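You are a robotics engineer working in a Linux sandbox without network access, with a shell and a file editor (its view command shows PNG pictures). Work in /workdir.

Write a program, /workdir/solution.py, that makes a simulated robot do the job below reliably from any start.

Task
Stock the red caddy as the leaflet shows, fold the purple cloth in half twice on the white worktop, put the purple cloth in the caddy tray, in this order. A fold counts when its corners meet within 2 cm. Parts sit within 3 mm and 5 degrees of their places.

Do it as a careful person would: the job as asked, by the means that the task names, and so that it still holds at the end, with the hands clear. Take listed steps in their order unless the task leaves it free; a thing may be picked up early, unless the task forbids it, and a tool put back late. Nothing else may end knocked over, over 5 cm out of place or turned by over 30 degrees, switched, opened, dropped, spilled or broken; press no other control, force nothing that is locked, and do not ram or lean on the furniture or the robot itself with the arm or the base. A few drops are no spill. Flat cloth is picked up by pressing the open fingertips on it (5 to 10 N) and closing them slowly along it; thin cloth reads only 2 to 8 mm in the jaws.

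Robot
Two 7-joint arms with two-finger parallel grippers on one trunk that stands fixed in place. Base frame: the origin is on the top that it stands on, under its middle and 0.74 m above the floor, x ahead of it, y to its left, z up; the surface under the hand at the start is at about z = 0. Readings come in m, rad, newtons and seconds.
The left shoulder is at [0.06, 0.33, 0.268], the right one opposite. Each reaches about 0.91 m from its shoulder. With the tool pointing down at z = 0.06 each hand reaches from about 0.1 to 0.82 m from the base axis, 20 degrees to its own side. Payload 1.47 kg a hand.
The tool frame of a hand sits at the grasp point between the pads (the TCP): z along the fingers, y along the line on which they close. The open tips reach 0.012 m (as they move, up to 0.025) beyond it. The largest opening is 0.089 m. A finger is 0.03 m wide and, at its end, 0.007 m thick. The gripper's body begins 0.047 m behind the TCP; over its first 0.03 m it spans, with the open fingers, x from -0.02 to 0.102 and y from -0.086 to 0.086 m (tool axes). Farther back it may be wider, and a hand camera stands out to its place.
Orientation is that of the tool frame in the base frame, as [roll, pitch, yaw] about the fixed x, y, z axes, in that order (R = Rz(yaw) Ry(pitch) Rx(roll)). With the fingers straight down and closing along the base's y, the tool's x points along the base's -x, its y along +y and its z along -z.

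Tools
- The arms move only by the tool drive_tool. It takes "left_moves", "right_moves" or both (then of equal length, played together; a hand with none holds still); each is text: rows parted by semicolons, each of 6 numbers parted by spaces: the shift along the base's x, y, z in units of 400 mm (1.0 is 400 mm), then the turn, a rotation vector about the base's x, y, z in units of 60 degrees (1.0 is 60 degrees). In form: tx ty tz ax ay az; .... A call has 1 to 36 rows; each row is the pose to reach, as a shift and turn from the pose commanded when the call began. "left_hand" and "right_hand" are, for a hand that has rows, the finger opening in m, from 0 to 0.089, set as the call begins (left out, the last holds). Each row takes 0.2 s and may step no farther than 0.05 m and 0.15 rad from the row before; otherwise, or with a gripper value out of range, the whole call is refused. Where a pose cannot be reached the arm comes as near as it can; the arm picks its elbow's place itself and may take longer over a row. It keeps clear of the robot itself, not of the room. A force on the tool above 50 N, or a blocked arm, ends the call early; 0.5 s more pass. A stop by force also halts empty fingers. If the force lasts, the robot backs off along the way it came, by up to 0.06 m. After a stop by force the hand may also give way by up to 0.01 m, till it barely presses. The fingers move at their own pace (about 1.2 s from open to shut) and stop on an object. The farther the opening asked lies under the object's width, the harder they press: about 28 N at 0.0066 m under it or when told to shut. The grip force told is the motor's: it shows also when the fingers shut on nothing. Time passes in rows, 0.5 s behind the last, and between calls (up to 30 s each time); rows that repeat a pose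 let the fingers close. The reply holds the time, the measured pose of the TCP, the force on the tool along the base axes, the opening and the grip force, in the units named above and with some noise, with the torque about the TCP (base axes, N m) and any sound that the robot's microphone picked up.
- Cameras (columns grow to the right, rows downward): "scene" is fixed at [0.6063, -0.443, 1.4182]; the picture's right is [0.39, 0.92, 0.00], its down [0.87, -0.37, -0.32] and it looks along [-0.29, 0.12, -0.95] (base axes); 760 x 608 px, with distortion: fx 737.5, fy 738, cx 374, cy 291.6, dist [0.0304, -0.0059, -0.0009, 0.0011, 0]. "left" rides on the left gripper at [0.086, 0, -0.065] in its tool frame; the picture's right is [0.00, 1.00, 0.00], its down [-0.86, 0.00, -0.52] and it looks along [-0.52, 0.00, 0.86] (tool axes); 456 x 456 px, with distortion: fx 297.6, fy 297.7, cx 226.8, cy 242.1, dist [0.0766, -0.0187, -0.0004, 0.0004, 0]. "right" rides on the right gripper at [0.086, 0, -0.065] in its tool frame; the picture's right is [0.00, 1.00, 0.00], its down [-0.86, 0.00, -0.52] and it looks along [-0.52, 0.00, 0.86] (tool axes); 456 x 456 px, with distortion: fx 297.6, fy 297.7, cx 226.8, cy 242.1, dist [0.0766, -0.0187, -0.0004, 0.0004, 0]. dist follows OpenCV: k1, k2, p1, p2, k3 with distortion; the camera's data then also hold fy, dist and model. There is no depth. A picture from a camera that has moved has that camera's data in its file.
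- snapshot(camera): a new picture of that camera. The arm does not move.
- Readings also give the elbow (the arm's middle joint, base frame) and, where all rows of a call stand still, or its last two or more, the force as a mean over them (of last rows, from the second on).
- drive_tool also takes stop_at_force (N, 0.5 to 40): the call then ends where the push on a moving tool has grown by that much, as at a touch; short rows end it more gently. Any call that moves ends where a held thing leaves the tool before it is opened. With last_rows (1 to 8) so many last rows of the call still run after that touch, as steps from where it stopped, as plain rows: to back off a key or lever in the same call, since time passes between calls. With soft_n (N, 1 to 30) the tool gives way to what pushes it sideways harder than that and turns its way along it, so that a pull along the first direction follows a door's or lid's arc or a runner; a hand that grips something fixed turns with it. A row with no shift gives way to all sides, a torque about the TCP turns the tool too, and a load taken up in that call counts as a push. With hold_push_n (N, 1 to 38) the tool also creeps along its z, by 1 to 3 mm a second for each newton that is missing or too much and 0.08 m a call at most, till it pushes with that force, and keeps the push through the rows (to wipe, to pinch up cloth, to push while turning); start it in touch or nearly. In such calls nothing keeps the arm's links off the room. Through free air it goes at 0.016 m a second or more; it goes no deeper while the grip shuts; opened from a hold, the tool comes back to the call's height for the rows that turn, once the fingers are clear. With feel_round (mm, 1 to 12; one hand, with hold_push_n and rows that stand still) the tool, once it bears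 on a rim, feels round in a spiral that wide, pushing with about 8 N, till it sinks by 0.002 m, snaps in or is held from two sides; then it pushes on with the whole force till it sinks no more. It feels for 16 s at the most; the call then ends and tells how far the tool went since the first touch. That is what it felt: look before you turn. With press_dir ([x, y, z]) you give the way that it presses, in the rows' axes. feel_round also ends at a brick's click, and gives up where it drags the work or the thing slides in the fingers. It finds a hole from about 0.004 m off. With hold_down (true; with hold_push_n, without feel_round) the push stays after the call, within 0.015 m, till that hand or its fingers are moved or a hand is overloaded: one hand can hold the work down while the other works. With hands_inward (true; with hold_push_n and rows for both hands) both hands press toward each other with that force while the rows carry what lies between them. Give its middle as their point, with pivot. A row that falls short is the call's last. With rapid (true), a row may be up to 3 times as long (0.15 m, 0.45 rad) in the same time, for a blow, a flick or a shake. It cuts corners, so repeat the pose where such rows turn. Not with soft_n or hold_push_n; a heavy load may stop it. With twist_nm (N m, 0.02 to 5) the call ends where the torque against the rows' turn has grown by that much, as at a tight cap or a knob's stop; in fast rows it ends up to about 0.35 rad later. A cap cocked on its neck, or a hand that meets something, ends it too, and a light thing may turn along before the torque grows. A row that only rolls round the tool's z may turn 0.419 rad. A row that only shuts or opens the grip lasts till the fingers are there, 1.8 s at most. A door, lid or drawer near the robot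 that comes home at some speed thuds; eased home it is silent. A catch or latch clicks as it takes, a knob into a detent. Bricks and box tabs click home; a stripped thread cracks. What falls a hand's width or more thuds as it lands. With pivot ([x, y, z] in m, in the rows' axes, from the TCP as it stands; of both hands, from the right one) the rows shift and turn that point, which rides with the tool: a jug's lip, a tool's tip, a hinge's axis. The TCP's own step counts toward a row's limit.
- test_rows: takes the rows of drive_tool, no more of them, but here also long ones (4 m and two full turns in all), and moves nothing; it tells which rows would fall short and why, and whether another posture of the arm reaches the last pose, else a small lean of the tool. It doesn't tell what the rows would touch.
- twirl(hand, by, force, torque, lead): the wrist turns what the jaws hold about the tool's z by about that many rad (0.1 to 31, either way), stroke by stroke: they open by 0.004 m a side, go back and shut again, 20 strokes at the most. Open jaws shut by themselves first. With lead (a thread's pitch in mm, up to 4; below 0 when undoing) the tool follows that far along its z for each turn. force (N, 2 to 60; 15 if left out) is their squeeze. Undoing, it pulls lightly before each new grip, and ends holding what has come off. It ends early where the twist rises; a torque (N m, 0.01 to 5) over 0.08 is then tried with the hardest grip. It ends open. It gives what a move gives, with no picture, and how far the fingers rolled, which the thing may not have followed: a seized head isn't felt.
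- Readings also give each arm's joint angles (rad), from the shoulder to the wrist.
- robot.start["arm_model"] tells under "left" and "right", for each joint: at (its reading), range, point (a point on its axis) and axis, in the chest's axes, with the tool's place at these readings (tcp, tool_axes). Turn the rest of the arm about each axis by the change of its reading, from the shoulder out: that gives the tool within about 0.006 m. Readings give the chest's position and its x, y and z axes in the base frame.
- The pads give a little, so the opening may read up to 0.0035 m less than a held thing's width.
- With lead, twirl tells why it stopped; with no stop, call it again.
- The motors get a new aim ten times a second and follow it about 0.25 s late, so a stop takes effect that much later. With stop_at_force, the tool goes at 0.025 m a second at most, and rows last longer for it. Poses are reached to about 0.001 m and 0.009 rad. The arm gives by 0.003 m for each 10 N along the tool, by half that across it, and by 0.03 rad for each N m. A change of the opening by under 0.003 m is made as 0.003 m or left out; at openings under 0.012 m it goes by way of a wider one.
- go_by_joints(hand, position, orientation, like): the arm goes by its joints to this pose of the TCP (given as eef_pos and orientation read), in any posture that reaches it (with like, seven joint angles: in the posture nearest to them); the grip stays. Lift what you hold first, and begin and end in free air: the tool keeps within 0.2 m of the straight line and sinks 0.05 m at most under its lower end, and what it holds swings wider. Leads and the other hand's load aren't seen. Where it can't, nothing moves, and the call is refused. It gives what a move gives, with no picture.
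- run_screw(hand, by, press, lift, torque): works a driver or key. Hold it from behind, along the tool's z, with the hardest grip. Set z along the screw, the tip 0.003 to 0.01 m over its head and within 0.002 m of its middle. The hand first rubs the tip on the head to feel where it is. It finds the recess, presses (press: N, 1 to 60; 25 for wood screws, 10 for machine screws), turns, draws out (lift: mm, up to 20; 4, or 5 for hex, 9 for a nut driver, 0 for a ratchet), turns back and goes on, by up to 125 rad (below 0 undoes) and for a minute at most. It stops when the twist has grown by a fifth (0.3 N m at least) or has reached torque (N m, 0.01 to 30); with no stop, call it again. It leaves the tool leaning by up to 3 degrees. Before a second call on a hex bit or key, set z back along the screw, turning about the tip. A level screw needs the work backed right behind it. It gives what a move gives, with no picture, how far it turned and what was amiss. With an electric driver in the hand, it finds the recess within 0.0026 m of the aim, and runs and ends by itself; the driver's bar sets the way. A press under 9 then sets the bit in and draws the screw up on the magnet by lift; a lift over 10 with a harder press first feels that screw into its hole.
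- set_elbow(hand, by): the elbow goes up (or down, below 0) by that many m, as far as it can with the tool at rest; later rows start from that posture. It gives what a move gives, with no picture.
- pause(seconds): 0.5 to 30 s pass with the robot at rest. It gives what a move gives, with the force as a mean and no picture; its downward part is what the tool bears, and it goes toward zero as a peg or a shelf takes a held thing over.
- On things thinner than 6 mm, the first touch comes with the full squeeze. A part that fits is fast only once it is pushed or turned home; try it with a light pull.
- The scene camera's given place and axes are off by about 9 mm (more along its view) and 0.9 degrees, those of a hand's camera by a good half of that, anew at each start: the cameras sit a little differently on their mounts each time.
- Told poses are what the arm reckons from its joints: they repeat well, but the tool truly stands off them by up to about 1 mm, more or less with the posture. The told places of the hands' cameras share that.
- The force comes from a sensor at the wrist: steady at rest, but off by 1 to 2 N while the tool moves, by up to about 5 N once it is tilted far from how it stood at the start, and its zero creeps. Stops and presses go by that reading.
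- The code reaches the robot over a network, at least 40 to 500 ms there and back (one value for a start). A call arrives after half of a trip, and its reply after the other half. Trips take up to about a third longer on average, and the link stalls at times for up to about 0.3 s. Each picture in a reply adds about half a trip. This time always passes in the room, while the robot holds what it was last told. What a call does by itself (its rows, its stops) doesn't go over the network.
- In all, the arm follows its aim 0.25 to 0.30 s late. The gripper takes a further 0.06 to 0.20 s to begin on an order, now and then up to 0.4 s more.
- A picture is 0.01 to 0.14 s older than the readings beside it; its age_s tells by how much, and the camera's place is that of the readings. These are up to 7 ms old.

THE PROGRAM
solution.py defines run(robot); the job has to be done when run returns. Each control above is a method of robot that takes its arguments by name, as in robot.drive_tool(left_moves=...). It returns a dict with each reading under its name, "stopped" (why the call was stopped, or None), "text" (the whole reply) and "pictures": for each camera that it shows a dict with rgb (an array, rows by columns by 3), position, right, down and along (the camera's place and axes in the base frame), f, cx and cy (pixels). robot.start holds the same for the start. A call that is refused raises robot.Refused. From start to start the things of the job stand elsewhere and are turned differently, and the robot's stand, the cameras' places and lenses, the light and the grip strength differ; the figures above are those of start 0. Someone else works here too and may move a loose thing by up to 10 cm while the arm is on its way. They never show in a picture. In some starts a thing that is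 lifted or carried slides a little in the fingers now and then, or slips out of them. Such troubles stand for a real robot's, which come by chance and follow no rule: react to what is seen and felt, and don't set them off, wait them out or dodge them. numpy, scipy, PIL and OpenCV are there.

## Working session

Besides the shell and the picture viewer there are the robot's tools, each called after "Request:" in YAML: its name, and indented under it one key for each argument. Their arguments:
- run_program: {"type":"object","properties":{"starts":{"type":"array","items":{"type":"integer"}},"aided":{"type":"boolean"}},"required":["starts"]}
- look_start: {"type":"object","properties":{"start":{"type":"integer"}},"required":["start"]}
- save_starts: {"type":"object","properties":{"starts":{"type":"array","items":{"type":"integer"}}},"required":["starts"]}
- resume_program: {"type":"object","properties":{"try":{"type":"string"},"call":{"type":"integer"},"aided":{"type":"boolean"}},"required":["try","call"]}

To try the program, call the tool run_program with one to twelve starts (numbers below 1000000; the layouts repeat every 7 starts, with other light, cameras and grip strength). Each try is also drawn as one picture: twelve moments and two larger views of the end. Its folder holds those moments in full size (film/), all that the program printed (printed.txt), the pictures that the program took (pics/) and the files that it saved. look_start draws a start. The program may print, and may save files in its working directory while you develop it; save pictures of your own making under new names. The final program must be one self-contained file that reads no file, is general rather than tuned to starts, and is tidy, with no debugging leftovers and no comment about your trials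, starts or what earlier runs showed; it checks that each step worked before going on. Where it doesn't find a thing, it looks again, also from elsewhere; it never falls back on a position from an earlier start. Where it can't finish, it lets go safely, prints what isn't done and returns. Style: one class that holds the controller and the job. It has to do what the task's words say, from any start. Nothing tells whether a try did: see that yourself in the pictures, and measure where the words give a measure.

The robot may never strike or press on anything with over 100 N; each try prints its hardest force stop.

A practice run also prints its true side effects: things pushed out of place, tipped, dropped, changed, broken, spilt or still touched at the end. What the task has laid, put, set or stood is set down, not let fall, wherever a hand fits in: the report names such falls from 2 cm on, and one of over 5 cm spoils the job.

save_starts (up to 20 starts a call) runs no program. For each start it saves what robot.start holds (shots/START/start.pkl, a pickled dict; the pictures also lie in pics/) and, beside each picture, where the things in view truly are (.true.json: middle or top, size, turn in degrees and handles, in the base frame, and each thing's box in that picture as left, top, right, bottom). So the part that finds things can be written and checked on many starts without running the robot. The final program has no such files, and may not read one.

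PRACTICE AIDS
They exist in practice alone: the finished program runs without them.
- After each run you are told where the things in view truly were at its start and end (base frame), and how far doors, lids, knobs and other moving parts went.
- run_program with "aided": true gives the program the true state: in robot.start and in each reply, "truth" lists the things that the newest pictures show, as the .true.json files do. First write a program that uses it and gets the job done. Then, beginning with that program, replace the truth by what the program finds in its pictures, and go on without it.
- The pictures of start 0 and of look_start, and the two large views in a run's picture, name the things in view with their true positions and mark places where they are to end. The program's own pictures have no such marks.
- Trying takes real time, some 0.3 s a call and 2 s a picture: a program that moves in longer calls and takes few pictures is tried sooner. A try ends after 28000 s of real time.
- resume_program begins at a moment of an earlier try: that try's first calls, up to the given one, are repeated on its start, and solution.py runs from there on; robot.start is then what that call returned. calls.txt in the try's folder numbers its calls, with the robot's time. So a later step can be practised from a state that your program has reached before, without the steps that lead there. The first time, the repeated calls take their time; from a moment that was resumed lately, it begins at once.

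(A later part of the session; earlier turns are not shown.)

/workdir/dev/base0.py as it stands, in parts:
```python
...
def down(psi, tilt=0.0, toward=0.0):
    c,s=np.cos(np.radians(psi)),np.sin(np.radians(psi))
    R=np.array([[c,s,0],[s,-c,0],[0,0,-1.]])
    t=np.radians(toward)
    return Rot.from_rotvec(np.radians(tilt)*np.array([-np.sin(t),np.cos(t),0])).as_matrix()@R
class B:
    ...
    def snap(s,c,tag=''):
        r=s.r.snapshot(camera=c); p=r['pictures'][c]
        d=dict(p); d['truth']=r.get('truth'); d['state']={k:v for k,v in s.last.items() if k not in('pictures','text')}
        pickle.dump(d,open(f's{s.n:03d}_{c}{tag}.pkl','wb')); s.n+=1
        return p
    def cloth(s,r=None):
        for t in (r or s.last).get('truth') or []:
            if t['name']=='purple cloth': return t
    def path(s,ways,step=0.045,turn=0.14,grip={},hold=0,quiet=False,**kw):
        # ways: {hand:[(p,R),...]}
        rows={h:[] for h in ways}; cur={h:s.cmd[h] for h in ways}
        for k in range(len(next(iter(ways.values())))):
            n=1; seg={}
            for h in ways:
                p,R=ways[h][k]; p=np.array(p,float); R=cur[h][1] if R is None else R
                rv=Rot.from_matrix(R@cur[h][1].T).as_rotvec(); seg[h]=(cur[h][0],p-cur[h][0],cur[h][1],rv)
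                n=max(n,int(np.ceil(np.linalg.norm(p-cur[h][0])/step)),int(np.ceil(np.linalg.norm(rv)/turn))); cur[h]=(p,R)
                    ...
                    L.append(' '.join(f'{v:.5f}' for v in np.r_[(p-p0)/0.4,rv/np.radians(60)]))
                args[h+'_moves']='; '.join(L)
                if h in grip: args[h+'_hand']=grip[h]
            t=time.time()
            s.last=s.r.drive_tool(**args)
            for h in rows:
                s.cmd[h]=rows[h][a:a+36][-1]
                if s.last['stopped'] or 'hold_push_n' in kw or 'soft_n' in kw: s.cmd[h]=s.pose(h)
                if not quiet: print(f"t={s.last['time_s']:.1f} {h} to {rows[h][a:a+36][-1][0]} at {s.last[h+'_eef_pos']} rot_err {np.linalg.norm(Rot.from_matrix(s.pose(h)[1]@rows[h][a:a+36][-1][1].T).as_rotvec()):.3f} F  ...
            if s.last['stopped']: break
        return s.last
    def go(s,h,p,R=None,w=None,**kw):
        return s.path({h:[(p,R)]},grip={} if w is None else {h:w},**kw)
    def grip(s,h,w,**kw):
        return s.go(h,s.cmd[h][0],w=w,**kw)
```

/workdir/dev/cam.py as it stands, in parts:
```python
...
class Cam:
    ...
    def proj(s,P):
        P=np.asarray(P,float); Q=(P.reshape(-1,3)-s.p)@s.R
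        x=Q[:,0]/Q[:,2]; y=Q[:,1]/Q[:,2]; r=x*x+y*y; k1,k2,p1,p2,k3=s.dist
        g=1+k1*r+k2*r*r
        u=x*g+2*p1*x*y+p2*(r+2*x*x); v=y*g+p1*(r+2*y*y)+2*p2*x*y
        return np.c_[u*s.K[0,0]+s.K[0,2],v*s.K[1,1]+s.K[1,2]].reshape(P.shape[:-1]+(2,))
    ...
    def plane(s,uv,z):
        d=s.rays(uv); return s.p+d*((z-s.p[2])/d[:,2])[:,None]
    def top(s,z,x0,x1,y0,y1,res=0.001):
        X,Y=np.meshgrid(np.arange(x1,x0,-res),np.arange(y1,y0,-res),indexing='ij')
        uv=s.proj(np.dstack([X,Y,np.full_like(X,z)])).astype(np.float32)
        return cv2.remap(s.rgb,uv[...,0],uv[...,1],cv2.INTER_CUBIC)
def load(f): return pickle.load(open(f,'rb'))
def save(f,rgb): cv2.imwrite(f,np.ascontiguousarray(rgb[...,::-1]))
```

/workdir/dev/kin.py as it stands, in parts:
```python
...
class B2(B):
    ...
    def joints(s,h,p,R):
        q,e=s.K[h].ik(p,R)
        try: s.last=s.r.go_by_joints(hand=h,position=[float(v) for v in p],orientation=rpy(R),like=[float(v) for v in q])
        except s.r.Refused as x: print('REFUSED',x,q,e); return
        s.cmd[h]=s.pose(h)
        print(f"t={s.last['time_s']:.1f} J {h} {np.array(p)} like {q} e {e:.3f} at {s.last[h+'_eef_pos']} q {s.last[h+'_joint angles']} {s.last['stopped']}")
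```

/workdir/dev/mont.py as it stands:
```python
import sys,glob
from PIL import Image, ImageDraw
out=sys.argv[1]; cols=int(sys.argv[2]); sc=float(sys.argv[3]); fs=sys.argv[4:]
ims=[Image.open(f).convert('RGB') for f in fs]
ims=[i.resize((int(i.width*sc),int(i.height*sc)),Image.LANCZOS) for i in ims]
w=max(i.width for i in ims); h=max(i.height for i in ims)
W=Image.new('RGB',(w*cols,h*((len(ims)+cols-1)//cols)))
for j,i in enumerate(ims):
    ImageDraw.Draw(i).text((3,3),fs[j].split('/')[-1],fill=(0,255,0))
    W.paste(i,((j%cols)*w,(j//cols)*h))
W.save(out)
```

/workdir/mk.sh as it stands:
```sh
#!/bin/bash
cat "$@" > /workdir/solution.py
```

```bash
cd /workdir; cat >> dev/kin.py <<'EOF'
    def truth(s,tag='',cam='scene'):
        r=s.r.snapshot(camera=cam); t=s.cloth(r)
        if t is None: print(tag,'no cloth'); return
        c=np.array(t['own_corners']); print(tag,'CLOTH',t['own_corners'],'open',t['lies_open'],'top',t['top_z'],'sides',np.linalg.norm(c-np.roll(c,-1,0),axis=1),{k:v for k,v in t.items() if k not in('name','own_corners','lies_open','top_z','box','corners')})
        return c
EOF
cat > dev/e4.py <<'EOF'
def run(robot):
    b=B2(robot)
    b.joints('left',[0.45,0.15,0.35],down(-30))
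    c=np.array([0.235,-0.375,0.0]); R=down(-15,20,-15)
    tip=lambda p:np.array(p)-R@[0.015,0,0.022]
    b.joints('right',tip(c+[0.02,0,0.12]),R)
    b.go('right',tip(c+[0,0,0.02]),R,w=0.04,hold=3)
    b.snap('right')
    b.go('right',tip(c+[0,0,-0.01]),R,step=0.004,stop_at_force=4)
    print(b.last['text'])
    b.grip('right',0.04,hold=3,hold_push_n=7)
    b.grip('right',0.0,hold=8,hold_push_n=7)
    print(b.last['text'])
    b.snap('right')
    b.go('right',tip(c+[0.01,0,0.06]),R,step=0.01)
    b.snap('right'); b.truth()
    b.go('right',[0.33,-0.33,0.52],down(0,20,0),step=0.03,hold=10)
    b.truth()
    b.snap('right')
    b.joints('left',[0.4,0.0,0.3],down(90,50,90))
    b.snap('left')
    b.truth()
EOF
./mk.sh dev/base0.py dev/model.py dev/kin.py dev/e4.py
```

```text
(no output)
```

Request:
resume_program:
  try: "005_start3"
  call: 76
  aided: true

```text
refused: call: 1 to 75 in that try
```

```bash
cd /workdir; cat > show.sh <<'EOF'
#!/bin/bash
# montage of the newest run's pictures
d=${3:-$(ls -d /workdir/runs/* | tail -1)}; cd $d/pics; echo $d
python3 /workdir/dev/mont.py /workdir/v/a.png ${1:-3} ${2:-0.75} $(ls *.png | grep -v ^000)
EOF
chmod +x show.sh; ./show.sh;  cat $(ls -d runs/*|tail -1)/printed.txt | grep -v -e ^left -e ^chest -e ^time_s -e ^right_e -e ^right_[ojfwg] | cut -c1-330
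```

```text
/workdir/runs/005_start3
t=2.7 J left [0.3 0.5 0.3] like [-0.6165 -0.6404 -0.      2.3983 -0.      1.3837 -0.6163] e 0.000 at [0.2996, 0.5003, 0.2998] q [-0.599, -0.639, -0.014, 2.396, -0.009, 1.386, -0.607] None
t=5.5 J right [ 0.25 -0.6   0.33] like [-0.9581 -0.506   0.      2.2224  0.0001  1.4252  0.0018] e 0.000 at [0.25, -0.5999, 0.3304] q [-0.96, -0.51, 0.005, 2.225, -0.002, 1.422, 0.003] None
t=7.1 J right [ 0.204 -0.557  0.278] like [-1.0062 -0.7382  0.      2.5182  0.      1.3615 -0.0007] e 0.000 at [0.204, -0.5568, 0.2782] q [-0.977, -0.744, -0.021, 2.52, -0.016, 1.36, 0.016] None
t=8.4 right to [ 0.204 -0.557  0.178] at [0.2042, -0.5569, 0.1776] rot_err 0.004 F [0.1, 0.2, -0.7] w 0.0768 q [-0.967, -0.672, -0.035, 2.77, -0.028, 1.049, 0.023] stop None
t=10.1 right to [ 0.204 -0.557  0.118] at [0.2041, -0.5567, 0.1181] rot_err 0.003 F [0.0, 0.1, 0.3] w 0.0768 q [-0.962, -0.55, -0.045, 2.882, -0.035, 0.812, 0.026] stop None
t=12.4 right to [ 0.204 -0.557  0.118] at [0.2039, -0.5566, 0.1181] rot_err 0.003 F [0.1, 0.0, 0.1] w 0.0512 q [-0.962, -0.55, -0.049, 2.882, -0.035, 0.812, 0.024] stop None
27.4
t=14.4 right to [ 0.204 -0.557  0.278] at [0.2038, -0.5573, 0.278] rot_err 0.003 F [0.1, -0.1, -1.8] w 0.0512 q [-0.965, -0.735, -0.031, 2.515, -0.021, 1.365, 0.017] stop None
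t=18.1 J right [ 0.167  -0.0035  0.288 ] like [ 1.2547 -0.4609  0.      2.3085  0.0001  1.2939 -0.3161] e 0.000 at [0.1667, -0.0033, 0.2881] q [1.246, -0.459, 0.005, 2.306, 0.007, 1.297, -0.321] None
t=21.1 right to [ 0.107  -0.0035  0.17  ] at [0.1074, -0.004, 0.17] rot_err 0.006 F [0.0, 0.0, -2.0] w 0.0496 q [1.278, -0.412, 0.145, 2.613, 0.068, 0.937, -0.202] stop None
t=24.4 right to [ 0.107  -0.0035  0.118 ] at [0.1077, -0.0032, 0.1266] rot_err 0.006 F [0.1, -0.2, -1.9] w 0.0496 q [1.269, -0.319, 0.162, 2.679, 0.068, 0.782, -0.199] stop stopped in row 11 (right hand): the force on the tool changed by as much as was asked; the commanded pose now lies on the row's line, as far along as the too
right joints allow a turn about the tool's z of: [4.014, -3.665]
stopped in row 11 (right hand): the force on the tool changed by as much as was asked; the commanded pose now lies on the row's line, as far along as the tool got
t=26.3 right to [ 0.1077 -0.0032  0.1266] at [0.1074, -0.0037, 0.1267] rot_err 0.002 F [0.1, 0.1, 0.1] w 0.064 q [1.269, -0.323, 0.162, 2.681, 0.07, 0.782, -0.199] stop None
t=28.1 right to [ 0.187  -0.0035  0.268 ] at [0.1869, -0.0046, 0.2676] rot_err 0.005 F [-0.2, 0.0, -0.4] w 0.064 q [1.168, -0.436, 0.028, 2.347, 0.01, 1.227, -0.379] stop None
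[{'name': 'cleaner can', 'centre': [0.107, -0.002, 0.071], 'size': [0.052, 0.052, 0.134], 'yaw': -64.0, 'tilt': 0, 'foot_top_z': [0.004, 0.138]}]
t=32.2 J right [ 0.107 -0.674  0.278] like [-1.4355 -0.4446  0.      2.3246  0.0001  1.2615 -0.0005] e 0.000 at [0.1069, -0.674, 0.278] q [-1.389, -0.442, -0.038, 2.321, -0.017, 1.265, 0.019] None
t=33.5 right to [ 0.107 -0.674  0.178] at [0.1072, -0.6733, 0.1779] rot_err 0.003 F [0.0, 0.1, -0.1] w 0.0768 q [-1.37, -0.356, -0.061, 2.546, -0.028, 0.953, 0.026] stop None
t=35.1 right to [ 0.107 -0.674  0.118] at [0.1071, -0.6741, 0.1181] rot_err 0.002 F [0.0, -0.1, 0.3] w 0.0768 q [-1.358, -0.236, -0.079, 2.635, -0.028, 0.742, 0.023] stop None
t=37.5 right to [ 0.107 -0.674  0.118] at [0.1071, -0.674, 0.1183] rot_err 0.004 F [0.5, 0.0, 0.1] w 0.0512 q [-1.358, -0.237, -0.079, 2.637, -0.03, 0.742, 0.019] stop None
26.8
t=39.4 right to [ 0.107 -0.674  0.278] at [0.1073, -0.674, 0.2775] rot_err 0.005 F [0.1, 0.1, -2.3] w 0.0512 q [-1.372, -0.443, -0.052, 2.323, -0.024, 1.264, 0.019] stop None
t=43.6 J right [0.167  0.0575 0.288 ] like [ 1.3019 -0.2584 -0.      2.1372  0.0001  1.2627 -0.2689] e 0.000 at [0.1663, 0.0577, 0.2879] q [1.253, -0.258, 0.045, 2.138, 0.012, 1.262, -0.278] None
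t=46.2 right to [0.107  0.0575 0.17  ] at [0.1076, 0.0572, 0.1703] rot_err 0.004 F [0.2, -0.2, -1.8] w 0.0504 q [1.281, -0.192, 0.164, 2.419, 0.038, 0.913, -0.157] stop None
t=49.7 right to [0.107  0.0575 0.118 ] at [0.1072, 0.0575, 0.123] rot_err 0.006 F [0.0, -0.2, -1.8] w 0.0504 q [1.271, -0.103, 0.18, 2.484, 0.024, 0.761, -0.143] stop stopped in row 11 (right hand): the force on the tool changed by as much as was asked; the commanded pose now lies on the row's line, as far along as the tool got
right joints allow a turn about the tool's z of: [3.142, -2.967]
stopped in row 11 (right hand): the force on the tool changed by as much as was asked; the commanded pose now lies on the row's line, as far along as the tool got
t=51.7 right to [0.1072 0.0575 0.123 ] at [0.1078, 0.0571, 0.1229] rot_err 0.000 F [0.2, -0.1, 0.0] w 0.064 q [1.269, -0.103, 0.178, 2.484, 0.024, 0.761, -0.147] stop None
t=53.4 right to [0.187  0.0575 0.268 ] at [0.1875, 0.0572, 0.2677] rot_err 0.005 F [-0.1, -0.1, 0.2] w 0.064 q [1.169, -0.23, 0.075, 2.169, 0.021, 1.204, -0.332] stop None
[{'name': 'dye can', 'centre': [0.107, 0.057, 0.071], 'size': [0.052, 0.052, 0.134], 'yaw': -104.0, 'tilt': 0, 'foot_top_z': [0.004, 0.138]}]
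t=56.7 J right [ 0.211  -0.4102  0.278 ] like [-0.4886 -0.7372  0.      2.4877 -0.0002  1.775  -0.0006] e 0.000 at [0.2109, -0.4101, 0.2778] q [-0.471, -0.738, -0.012, 2.489, -0.005, 1.773, 0.01] None
t=58.0 right to [ 0.1756 -0.3914  0.178 ] at [0.1755, -0.391, 0.1775] rot_err 0.003 F [-0.3, 0.7, -0.8] w 0.0768 q [-0.466, -0.885, -0.017, 2.848, -0.009, 1.562, 0.016] stop None
t=59.6 right to [ 0.1756 -0.3914  0.118 ] at [0.1755, -0.3907, 0.1185] rot_err 0.002 F [0.1, 0.6, -0.6] w 0.0768 q [-0.464, -0.791, -0.024, 2.981, -0.014, 1.335, 0.017] stop None
t=62.2 right to [ 0.1756 -0.3914  0.118 ] at [0.1753, -0.3907, 0.1186] rot_err 0.003 F [0.0, 0.5, -0.3] w 0.0516 q [-0.464, -0.794, -0.023, 2.981, -0.014, 1.337, 0.017] stop None
27.3
t=64.2 right to [ 0.211  -0.4102  0.278 ] at [0.2109, -0.41, 0.2787] rot_err 0.003 F [0.2, 0.5, -2.6] w 0.0516 q [-0.471, -0.738, -0.01, 2.487, -0.005, 1.777, 0.01] stop None
t=68.2 J right [0.167  0.1595 0.288 ] like [ 1.3915  0.4356 -0.      1.2625 -0.0689  1.8213 -0.1836] e 0.000 at [0.1675, 0.1594, 0.2876] q [1.365, 0.438, 0.033, 1.26, -0.079, 1.822, -0.18] None
t=69.9 right to [0.107  0.1595 0.17  ] at [0.1645, 0.1593, 0.2868] rot_err 0.003 F [0.1, 0.3, -2.7] w 0.0504 q [1.368, 0.435, 0.037, 1.267, -0.077, 1.819, -0.173] stop None
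t=71.3 right to [0.107  0.1595 0.118 ] at [0.1645, 0.1589, 0.2853] rot_err 0.003 F [0.3, 0.3, -2.8] w 0.0504 q [1.368, 0.433, 0.037, 1.274, -0.077, 1.813, -0.173] stop None
right hand out of reach, approached as far as the arm can: row 2 (row 2: the arm would meet the other arm; short by 0.008 m and 0.0 rad)
right joints allow a turn about the tool's z of: [0.0, 0.0]
t=73.3 right to [0.107  0.1595 0.118 ] at [0.1645, 0.1589, 0.2853] rot_err 0.003 F [0.3, 0.4, -0.8] w 0.064 q [1.368, 0.433, 0.037, 1.274, -0.077, 1.813, -0.173] stop None
t=74.9 right to [0.187  0.1595 0.268 ] at [0.1999, 0.1593, 0.3909] rot_err 0.003 F [0.3, 0.0, -1.2] w 0.064 q [1.346, 0.78, 0.002, 0.38, -0.117, 2.349, -0.293] stop None
[{'name': 'developer can', 'centre': [0.274, -0.005, 0.029], 'size': [0.052, 0.052, 0.134], 'yaw': -86.0, 'tilt': 90, 'foot_top_z': [-0.008, 0.067]}]
t=79.7 J right [ 0.205 -0.682  0.26 ] like [-1.1805 -0.3189 -0.      2.2722  0.0001  1.1882 -0.0005] e 0.000 at [0.2055, -0.6822, 0.2608] q [-1.171, -0.321, -0.007, 2.274, -0.002, 1.185, 0.003] None
t=81.1 right to [ 0.205 -0.682  0.16 ] at [0.2056, -0.6819, 0.1596] rot_err 0.003 F [0.1, 0.1, 0.2] w 0.0588 q [-1.154, -0.201, -0.024, 2.464, -0.005, 0.883, 0.007] stop None
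t=82.7 right to [ 0.205 -0.682  0.1  ] at [0.2051, -0.6817, 0.0996] rot_err 0.003 F [0.3, -0.1, 0.0] w 0.0588 q [-1.143, -0.077, -0.035, 2.538, -0.003, 0.684, 0.003] stop None
t=84.9 right to [ 0.205 -0.682  0.1  ] at [0.2049, -0.6816, 0.0996] rot_err 0.002 F [0.0, -0.2, 0.3] w 0.0336 q [-1.145, -0.079, -0.035, 2.539, -0.003, 0.682, 0.003] stop None
28.1
t=86.8 right to [ 0.205 -0.682  0.26 ] at [0.2053, -0.6812, 0.2595] rot_err 0.003 F [0.2, 0.0, -1.4] w 0.0336 q [-1.178, -0.318, 0.0, 2.272, 0.0, 1.19, 0.002] stop None
t=90.8 J right [0.167 0.107 0.27 ] like [ 1.3311 -0.0905 -0.      2.0203  0.0001  1.2117 -0.2397] e 0.000 at [0.1674, 0.1074, 0.2696] q [1.227, -0.086, 0.101, 2.016, 0.007, 1.215, -0.246] None
t=91.9 right to [0.107 0.107 0.152] at [0.133, 0.1072, 0.2593] rot_err 0.002 F [0.0, 0.5, -0.9] w 0.0336 q [1.253, -0.108, 0.145, 2.068, 0.019, 1.18, -0.182] stop None
t=94.0 right to [0.107 0.107 0.1  ] at [0.1328, 0.1072, 0.259] rot_err 0.004 F [0.2, -0.1, -0.9] w 0.0336 q [1.251, -0.108, 0.145, 2.07, 0.021, 1.18, -0.182] stop None
right hand out of reach, approached as far as the arm can: row 1 (row 1: the arm would meet the other arm; short by 0.005 m and 0.0 rad)
right joints allow a turn about the tool's z of: [3.142, 0.0]
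t=95.9 right to [0.107 0.107 0.1  ] at [0.1328, 0.1072, 0.2589] rot_err 0.004 F [0.3, -0.1, -0.1] w 0.0464 q [1.251, -0.108, 0.145, 2.07, 0.021, 1.178, -0.182] stop None
t=97.8 right to [0.187 0.107 0.25 ] at [0.2136, 0.1066, 0.409] rot_err 0.006 F [0.1, -0.1, 0.0] w 0.0464 q [1.15, -0.014, 0.079, 1.534, 0.005, 1.621, -0.34] stop None
[{'name': 'pocket lamp', 'centre': [0.135, 0.107, 0.094], 'size': [0.034, 0.034, 0.104], 'yaw': -92.0, 'tilt': 0, 'foot_top_z': [0.042, 0.146]}]
t=101.0 J right [ 0.3686 -0.4496  0.241 ] like [-0.3701 -0.3032 -0.      2.2831 -0.      1.3711 -0.0003] e 0.000 at [0.3678, -0.4501, 0.2403] q [-0.379, -0.305, 0.007, 2.286, 0.002, 1.37, -0.002] None
t=102.3 right to [ 0.3686 -0.4496  0.141 ] at [0.3691, -0.449, 0.1412] rot_err 0.002 F [0.1, 0.5, -0.6] w 0.0492 q [-0.372, -0.178, 0.003, 2.466, 0.0, 1.065, 0.002] stop None
t=104.2 right to [ 0.3686 -0.4496  0.081 ] at [0.3689, -0.449, 0.0815] rot_err 0.002 F [0.4, 0.1, -0.6] w 0.0492 q [-0.368, -0.049, 0.0, 2.536, 0.0, 0.866, 0.002] stop None
t=106.3 right to [ 0.3686 -0.4496  0.081 ] at [0.369, -0.449, 0.0818] rot_err 0.001 F [0.3, 0.1, -0.2] w 0.024 q [-0.368, -0.051, 0.0, 2.538, 0.0, 0.864, 0.002] stop None
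27.7
t=108.3 right to [ 0.3686 -0.4496  0.241 ] at [0.369, -0.4493, 0.2417] rot_err 0.001 F [0.4, 0.2, -0.6] w 0.024 q [-0.36, -0.302, -0.007, 2.279, -0.002, 1.374, 0.003] stop None
REFUSED it found no way there; nothing moved [ 1.3909  0.4362 -0.      1.3668 -0.0371  1.5447 -0.1751] 1.7043636100333503e-06
t=114.0 right to [0.107  0.2062 0.133 ] at [0.1396, 0.1264, 0.2332] rot_err 0.238 F [0.2, 0.0, -1.0] w 0.024 q [0.478, 0.25, 1.009, 1.819, -0.182, 1.4, 0.215] stop None
t=115.3 right to [0.107  0.2062 0.081 ] at [0.1398, 0.126, 0.232] rot_err 0.240 F [0.2, 0.0, -1.0] w 0.024 q [0.478, 0.25, 1.009, 1.824, -0.182, 1.396, 0.215] stop None
right hand out of reach, approached as far as the arm can: row 1 (row 1: the arm would meet the other arm; short by 0.004 m and 0.0 rad)
right joints allow a turn about the tool's z of: [2.967, 0.0]
t=117.0 right to [0.107  0.2062 0.081 ] at [0.1398, 0.126, 0.2319] rot_err 0.240 F [0.1, 0.0, -0.6] w 0.0356 q [0.478, 0.25, 1.009, 1.824, -0.182, 1.396, 0.215] stop None
t=118.8 right to [0.187  0.2062 0.231 ] at [0.2204, 0.1255, 0.3815] rot_err 0.241 F [0.5, 0.0, -0.4] w 0.0356 q [0.513, 0.372, 0.988, 1.253, -0.286, 1.878, 0.11] stop None
[{'name': 'marking crayon', 'centre': [0.345, 0.114, 0.016], 'size': [0.024, 0.024, 0.086], 'yaw': 0.0, 'tilt': 90, 'foot_top_z': [0.001, 0.031]}]
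t=122.1 J right [ 0.35 -0.3   0.3 ] like [ 0.1029 -0.6502  0.      2.4044  0.      1.3874  0.1029] e 0.000 at [0.3505, -0.2993, 0.2996] q [0.086, -0.646, 0.016, 2.402, 0.009, 1.388, 0.094] None
t=124.6 right to [ 0.3505 -0.2993  0.2996] at [0.3501, -0.3002, 0.2995] rot_err 0.000 F [0.6, 0.0, -0.2] w 0.0888 q [0.086, -0.648, 0.014, 2.403, 0.007, 1.388, 0.093] stop None
```

View /workdir/v/a.png

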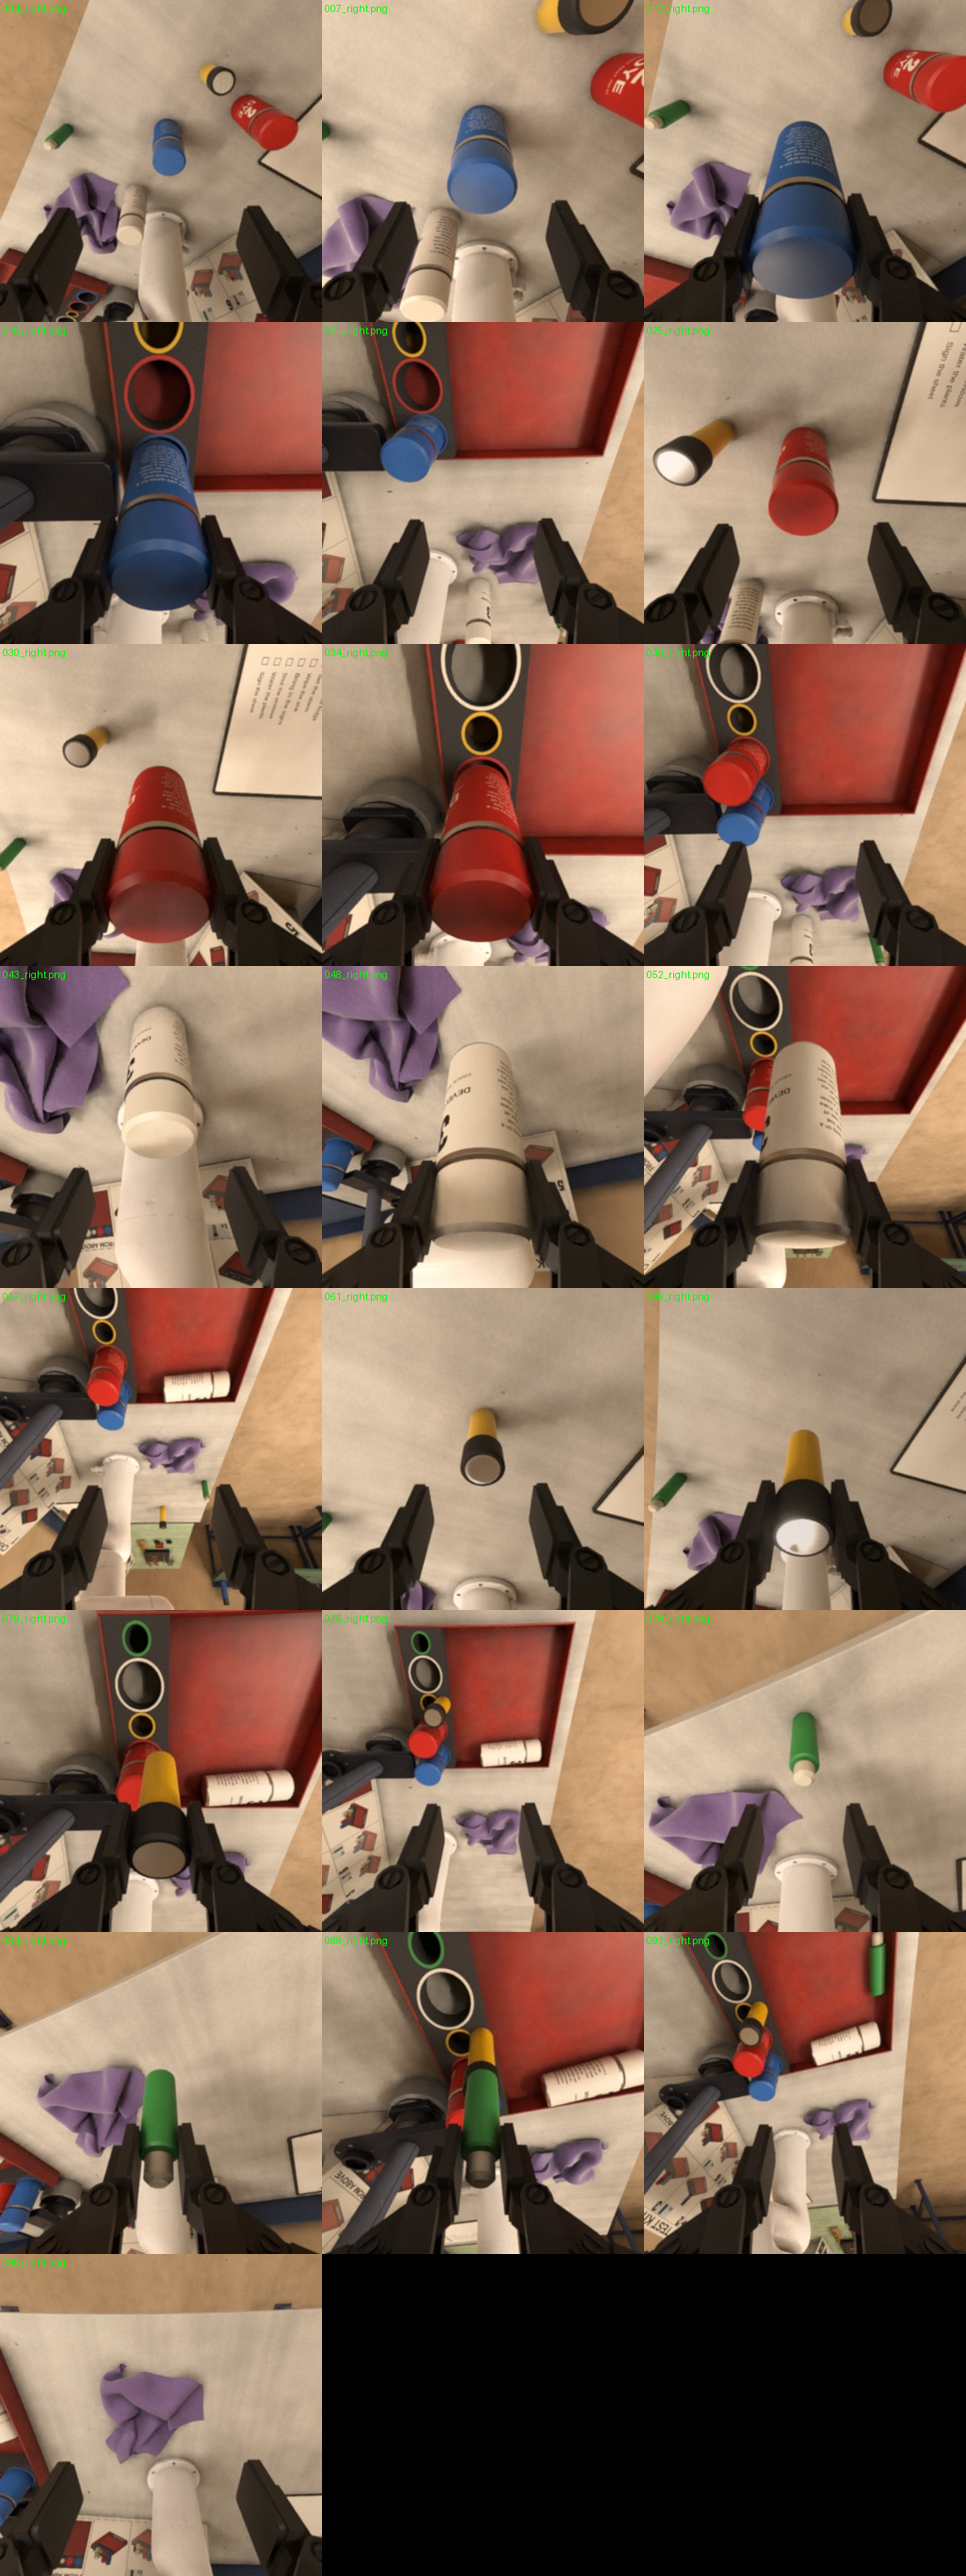

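Request:
resume_program:
  try: "005_start3"
  call: 75
  aided: true

```text
start 3: the program ran to its end; ended at 149 s after 17 calls; force stops 0; side effects: wiping cloth is still touched; picture: runs/006_start3/film.png
truly, at the start (base frame, m): cleaner can middle [0.204, -0.557, 0.067], turned 148.0 degrees; dye can middle [0.107, -0.674, 0.067], turned 88.0 degrees; developer can middle [0.173, -0.39, 0.067], turned 120.0 degrees; pocket lamp middle [0.205, -0.682, 0.052], turned 96.0 degrees; marking crayon middle [0.367, -0.449, 0.043], turned 64.0 degrees; purple cloth middle [0.227, -0.266, 0.019], its own corners [[0.198, -0.319, 0.001], [0.143, -0.22, 0.001], [0.334, -0.243, 0.001], [0.223, -0.389, 0.002]], 28% lying open; white worktop top [0.044, -0.24, 0.0], turned 90.0 degrees; caddy tray top [0.255, 0.095, 0.004], turned 90.0 degrees; clipboard middle [-0.148, -0.73, 0.009], turned 94.0 degrees; red caddy middle [0.217, 0.095, 0.021], turned 90.0 degrees
truly, at the end (base frame, m): cleaner can middle [0.107, -0.002, 0.071], turned -64.0 degrees; dye can middle [0.107, 0.057, 0.071], turned -104.0 degrees; developer can middle [0.274, -0.005, 0.029], turned -86.0 degrees; pocket lamp middle [0.135, 0.107, 0.094], turned -92.0 degrees; marking crayon middle [0.345, 0.178, 0.016], turned 0.0 degrees; purple cloth middle [0.332, -0.326, 0.293], its own corners [[0.334, -0.362, 0.237], [0.346, -0.293, 0.088], [0.308, -0.318, 0.232], [0.336, -0.33, 0.497]], 14% lying open; white worktop top [0.044, -0.24, 0.0], turned 90.0 degrees; caddy tray top [0.255, 0.095, 0.004], turned 90.0 degrees; red caddy middle [0.217, 0.095, 0.021], turned 90.0 degrees
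 in row 7 (right hand): the force on the tool changed by as much as was asked; the commanded pose now lies on the row's line, as far along as the tool got
t=132.9 right to [ 0.2293 -0.3739  0.0279] at [0.2293, -0.3738, 0.0277] rot_err 0.002 F [0.0, -0.4, 9.2] w 0.0404 q [-0.236, -0.272, -0.019, 2.983, -0.007, 0.771, 0.009] stop None
t=136.7 right to [ 0.2293 -0.3738  0.0277] at [0.229, -0.3735, 0.0284] rot_err 0.003 F [0.2, 0.8, 6.7] w 0.0024 q [-0.236, -0.274, -0.021, 2.981, -0.005, 0.778, 0.007] stop None
time_s: 136.7
left_eef_pos: [0.4504, 0.1504, 0.3496]
left_orientation: [-3.14, 0.0, -0.52]
left_ft_force: [-0.3, 0.1, -0.5]
left_mean force: [-0.44, 0.22, -0.43]
left_ft_torque: [-0.02, -0.05, 0.01]
left_width: 0.0888
left_gripper_force: 0.0
left_joint angles: [0.41, -0.164, 0.021, 1.869, 0.0, 1.436, -0.091]
left_elbow: [0.0628, 0.327, 0.5658]
right_eef_pos: [0.229, -0.3735, 0.0284]
right_orientation: [-3.141, 0.342, -0.255]
right_ft_force: [0.2, 0.8, 6.7]
right_mean force: [0.16, 1.06, 7.57]
right_ft_torque: [-0.04, 0.07, 0.03]
right_width: 0.0024
right_gripper_force: 28.2
right_joint angles: [-0.236, -0.274, -0.021, 2.981, -0.005, 0.778, 0.007]
right_elbow: [0.0321, -0.3239, 0.5639]
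right joints allow a turn about the tool's z of: [3.316, -3.84]
chest position: [0.0002, 0.0001, 0.268]
chest axes: [[1.0, 0.0, 0.0001], [0.0, 1.0, -0.0001], [-0.0001, 0.0001, 1.0]]
t=138.9 right to [ 0.2387 -0.3733  0.0858] at [0.2382, -0.373, 0.084] rot_err 0.002 F [0.2, 0.4, -0.8] w 0.0024 q [-0.23, -0.461, -0.016, 2.902, 0.0, 1.051, 0.019] stop None
 CLOTH [[0.19, -0.318, 0.001], [0.142, -0.22, 0.001], [0.334, -0.242, 0.001], [0.245, -0.375, 0.063]] open 0.28 top 0.072 sides [0.1091 0.1933 0.1716 0.1006] {'centre': [0.225, -0.268, 0.023]}
t=145.3 right to [ 0.33 -0.33  0.52] at [0.3288, -0.3298, 0.5176] rot_err 0.008 F [0.0, 0.4, -1.1] w 0.0024 q [-0.101, -0.173, 0.079, 1.326, 0.014, 2.342, -0.012] stop None
 CLOTH [[0.333, -0.36, 0.236], [0.345, -0.29, 0.088], [0.309, -0.328, 0.231], [0.336, -0.33, 0.497]] open 0.15 top 0.501 sides [0.1642 0.1523 0.2674 0.2627] {'centre': [0.334, -0.326, 0.293]}
t=148.5 J left [0.4 0.  0.3] like [ 0.5079 -0.2939 -0.      2.3693  1.0516  0.8802  1.4452] e 0.000 at [0.3999, 0.0005, 0.3002] q [0.45, -0.295, 0.049, 2.368, 1.065, 0.895, 1.436] None
 CLOTH [[0.333, -0.361, 0.236], [0.347, -0.293, 0.088], [0.309, -0.317, 0.233], [0.336, -0.33, 0.497]] open 0.14 top 0.501 sides [0.1635 0.1518 0.2657 0.2629] {'centre': [0.332, -0.326, 0.293]}
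```

```bash
cd /workdir; ./show.sh 4 0.7
```

```text
/workdir/runs/006_start3
```

View /workdir/v/a.png

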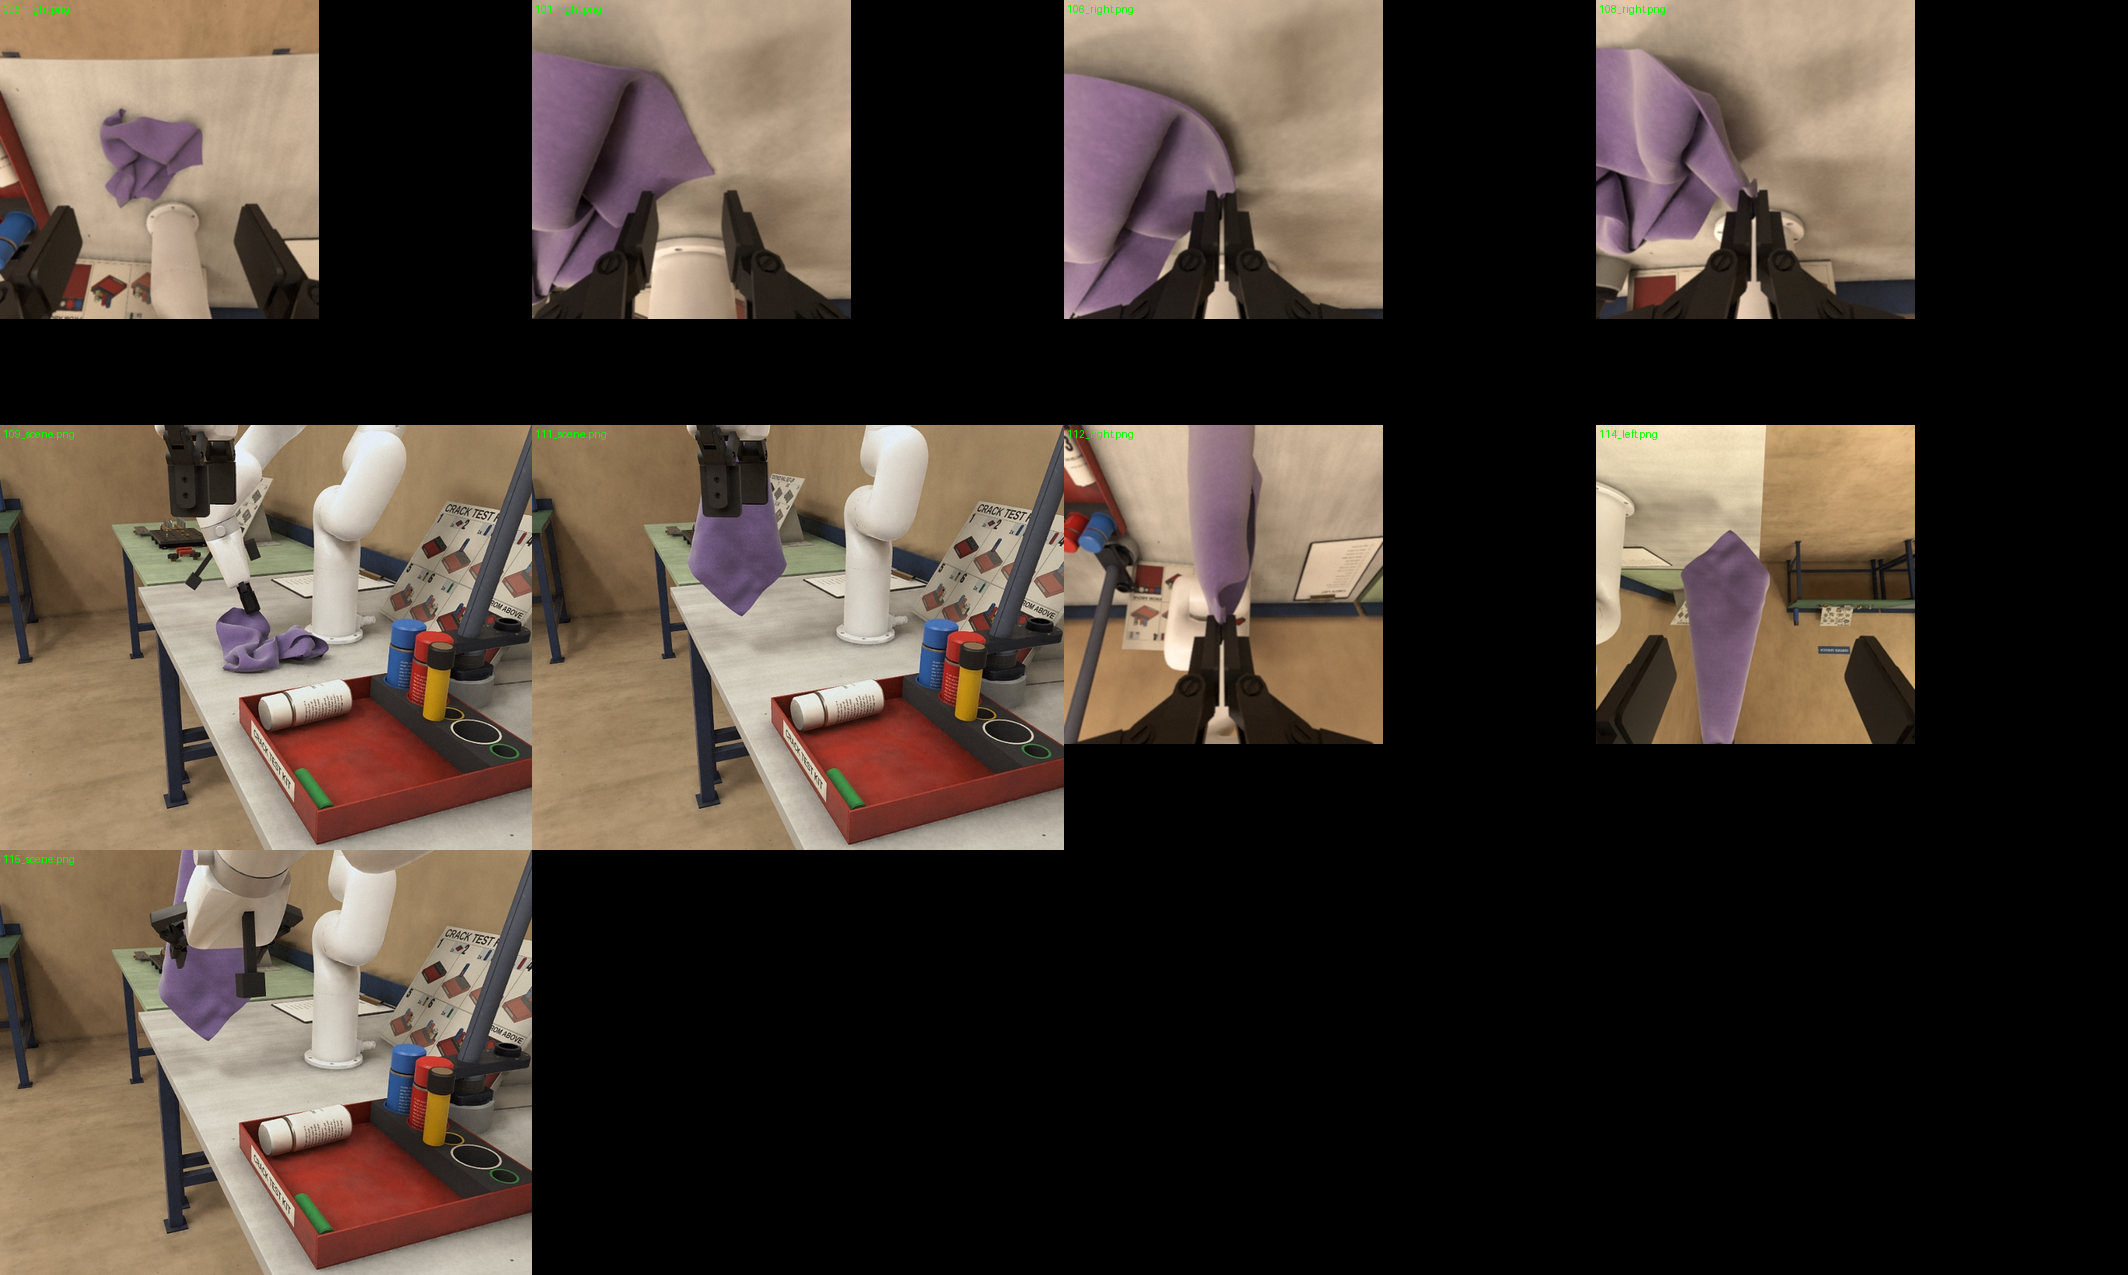

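```bash
cd /workdir; cat >> dev/kin.py <<'EOF'
    def see(s,cam,tag=''):
        r=s.r.snapshot(camera=cam); p=r['pictures'][cam]; t=s.cloth(r)
        d=dict(p); d['truth']=r.get('truth'); d['tag']=tag; d['state']={k:v for k,v in s.last.items() if k not in('pictures','text')}
        pickle.dump(d,open(f's{s.n:03d}_{cam}.pkl','wb')); s.n+=1
        if t: print(tag,'CLOTH',t['own_corners'],'open',t['lies_open'],'top',t['top_z']); return np.array(t['own_corners'])
EOF
cat > dev/tops.py <<'EOF'
import sys,os
exec(open('/workdir/dev/cam.py').read())
d=sys.argv[1] if len(sys.argv)>1 and sys.argv[1]!='-' else sorted(glob.glob('/workdir/runs/*'))[-1]
box=[float(v) for v in sys.argv[2:6]] if len(sys.argv)>5 else [0.05,0.47,-0.62,0.0]
res=float(sys.argv[6]) if len(sys.argv)>6 else 0.0012
out=[]
for f in sorted(glob.glob(d+'/s*.pkl')):
    p=load(f); c=Cam(p); tag=p.get('tag','')
    if tag.startswith('raw'):
        im=cv2.resize(c.rgb,None,fx=(box[1]-box[0])/res/c.rgb.shape[0],fy=(box[1]-box[0])/res/c.rgb.shape[0],interpolation=cv2.INTER_AREA); pr=lambda k:c.proj(k)*im.shape[0]/c.rgb.shape[0]
    else:
        im=c.top(0.002,*box,res); pr=lambda k:np.c_[box[3]-c.plane(c.proj(k),0.002)[:,1],box[1]-c.plane(c.proj(k),0.002)[:,0]]/res
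    for t in p.get('truth') or []:
        if t['name']=='purple cloth':
            for i,q in enumerate(pr(np.array(t['own_corners']))):
                if np.abs(q).max()<1e4:
                    cv2.circle(im,tuple(int(v) for v in q),2,(0,255,0),-1); cv2.putText(im,str(i),(int(q[0])+3,int(q[1])),0,0.4,(255,255,0))
    cv2.putText(im,os.path.basename(f)[:-4]+' '+tag,(3,12),0,0.45,(0,255,0)); out.append(im)
h=max(i.shape[0] for i in out); W=1650; rows=[]; cur=np.zeros((h,W,3),np.uint8); x=0
for im in out:
    if x+im.shape[1]>W: rows.append(cur); cur=np.zeros((h,W,3),np.uint8); x=0
    cur[:im.shape[0],x:x+im.shape[1]]=im; x+=im.shape[1]
rows.append(cur); save('/workdir/v/a.png',np.vstack(rows)); print(d)
EOF
sed -i 's/quiet=False/quiet=True/; s/if not quiet: print/if not quiet or s.last["stopped"] or "out of reach" in s.last["text"]: print/; s/stop {s.last\[.stopped.\]}"/stop {str(s.last["stopped"])[:30]}"/' dev/base0.py
sed -i 's/^        print(f"t={s.last\[.time_s.\]:.1f} J /        if s.last["stopped"]: print(f"t={s.last["time_s"]:.1f} J /' dev/kin.py
cat > dev/e5.py <<'EOF'
def run(robot):
    b=B2(robot)
    b.joints('left',[0.4,0.15,0.35],down(0))
    for psi,x in [(0,0.28),(45,0.25),(90,0.22),(-45,0.3),(-90,0.32),(-130,0.3)]:
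        R=down(psi)
        b.go('right',[0.36,-0.3,0.47],R,step=0.04)
        b.go('right',[x,-0.12,0.47],R,step=0.03,hold=10)
        b.path({'right':[([x,-0.13,0.43],R),([x,-0.30,0.26],R),([x,-0.55,0.04],R)]},step=0.02,hold=3)
        b.joints('left',[0.3,-0.18,0.33],down(90,0,90))
        b.see('left',f'psi {psi}')
        b.joints('left',[0.4,0.15,0.35],down(0))
        b.go('right',[0.3,-0.45,0.47],R,step=0.04)
EOF
./mk.sh dev/base0.py dev/model.py dev/kin.py dev/e5.py; tail -3 runs/006*/calls.txt
```

```text
90 148.5 s go_by_joints
91 148.8 s snapshot
92 149.1 s snapshot
```

Request:
resume_program:
  try: "006_start3"
  call: 90
  aided: true

```text
start 3: the program ran to its end; ended at 298 s after 43 calls; force stops 0; side effects: wiping cloth is still touched; picture: runs/007_start3/film.png
truly, at the start (base frame, m): cleaner can middle [0.204, -0.557, 0.067], turned 148.0 degrees; dye can middle [0.107, -0.674, 0.067], turned 88.0 degrees; developer can middle [0.173, -0.39, 0.067], turned 120.0 degrees; pocket lamp middle [0.205, -0.682, 0.052], turned 96.0 degrees; marking crayon middle [0.367, -0.449, 0.043], turned 64.0 degrees; purple cloth middle [0.227, -0.266, 0.019], its own corners [[0.198, -0.319, 0.001], [0.143, -0.22, 0.001], [0.334, -0.243, 0.001], [0.223, -0.389, 0.002]], 28% lying open; white worktop top [0.044, -0.24, 0.0], turned 90.0 degrees; caddy tray top [0.255, 0.095, 0.004], turned 90.0 degrees; clipboard middle [-0.148, -0.73, 0.009], turned 94.0 degrees; red caddy middle [0.217, 0.095, 0.021], turned 90.0 degrees
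truly, at the end (base frame, m): cleaner can middle [0.107, -0.002, 0.071], turned -64.0 degrees; dye can middle [0.107, 0.057, 0.071], turned -104.0 degrees; developer can middle [0.274, -0.005, 0.029], turned -86.0 degrees; pocket lamp middle [0.135, 0.107, 0.094], turned -92.0 degrees; marking crayon middle [0.345, 0.178, 0.016], turned 0.0 degrees; purple cloth middle [0.286, -0.47, 0.249], its own corners [[0.374, -0.44, 0.178], [0.313, -0.51, 0.054], [0.284, -0.428, 0.184], [0.29, -0.462, 0.454]], 15% lying open; white worktop top [0.044, -0.24, 0.0], turned 90.0 degrees; caddy tray top [0.255, 0.095, 0.004], turned 90.0 degrees; red caddy middle [0.217, 0.095, 0.021], turned 90.0 degrees
psi 0 CLOTH [[0.259, -0.372, 0.001], [0.325, -0.149, 0.001], [0.265, -0.376, 0.001], [0.295, -0.55, 0.024]] open 0.64 top 0.032
psi 45 CLOTH [[0.183, -0.329, 0.001], [0.183, -0.207, 0.001], [0.25, -0.387, 0.003], [0.262, -0.539, 0.024]] open 0.45 top 0.043
psi 90 CLOTH [[0.227, -0.426, 0.001], [0.142, -0.206, 0.012], [0.262, -0.315, 0.005], [0.221, -0.534, 0.024]] open 0.42 top 0.035
psi -45 CLOTH [[0.241, -0.292, 0.001], [0.308, -0.2, 0.001], [0.284, -0.383, 0.001], [0.31, -0.561, 0.024]] open 0.37 top 0.044
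psi -90 CLOTH [[0.258, -0.294, 0.001], [0.414, -0.287, -0.118], [0.247, -0.357, 0.003], [0.32, -0.564, 0.024]] open 0.42 top 0.032
psi -130 CLOTH [[0.324, -0.286, 0.013], [0.359, -0.226, 0.017], [0.202, -0.359, 0.001], [0.29, -0.562, 0.024]] open 0.36 top 0.032
```

```bash
cd /workdir; python3 dev/tops.py
```

```text
/workdir/runs/007_start3
```

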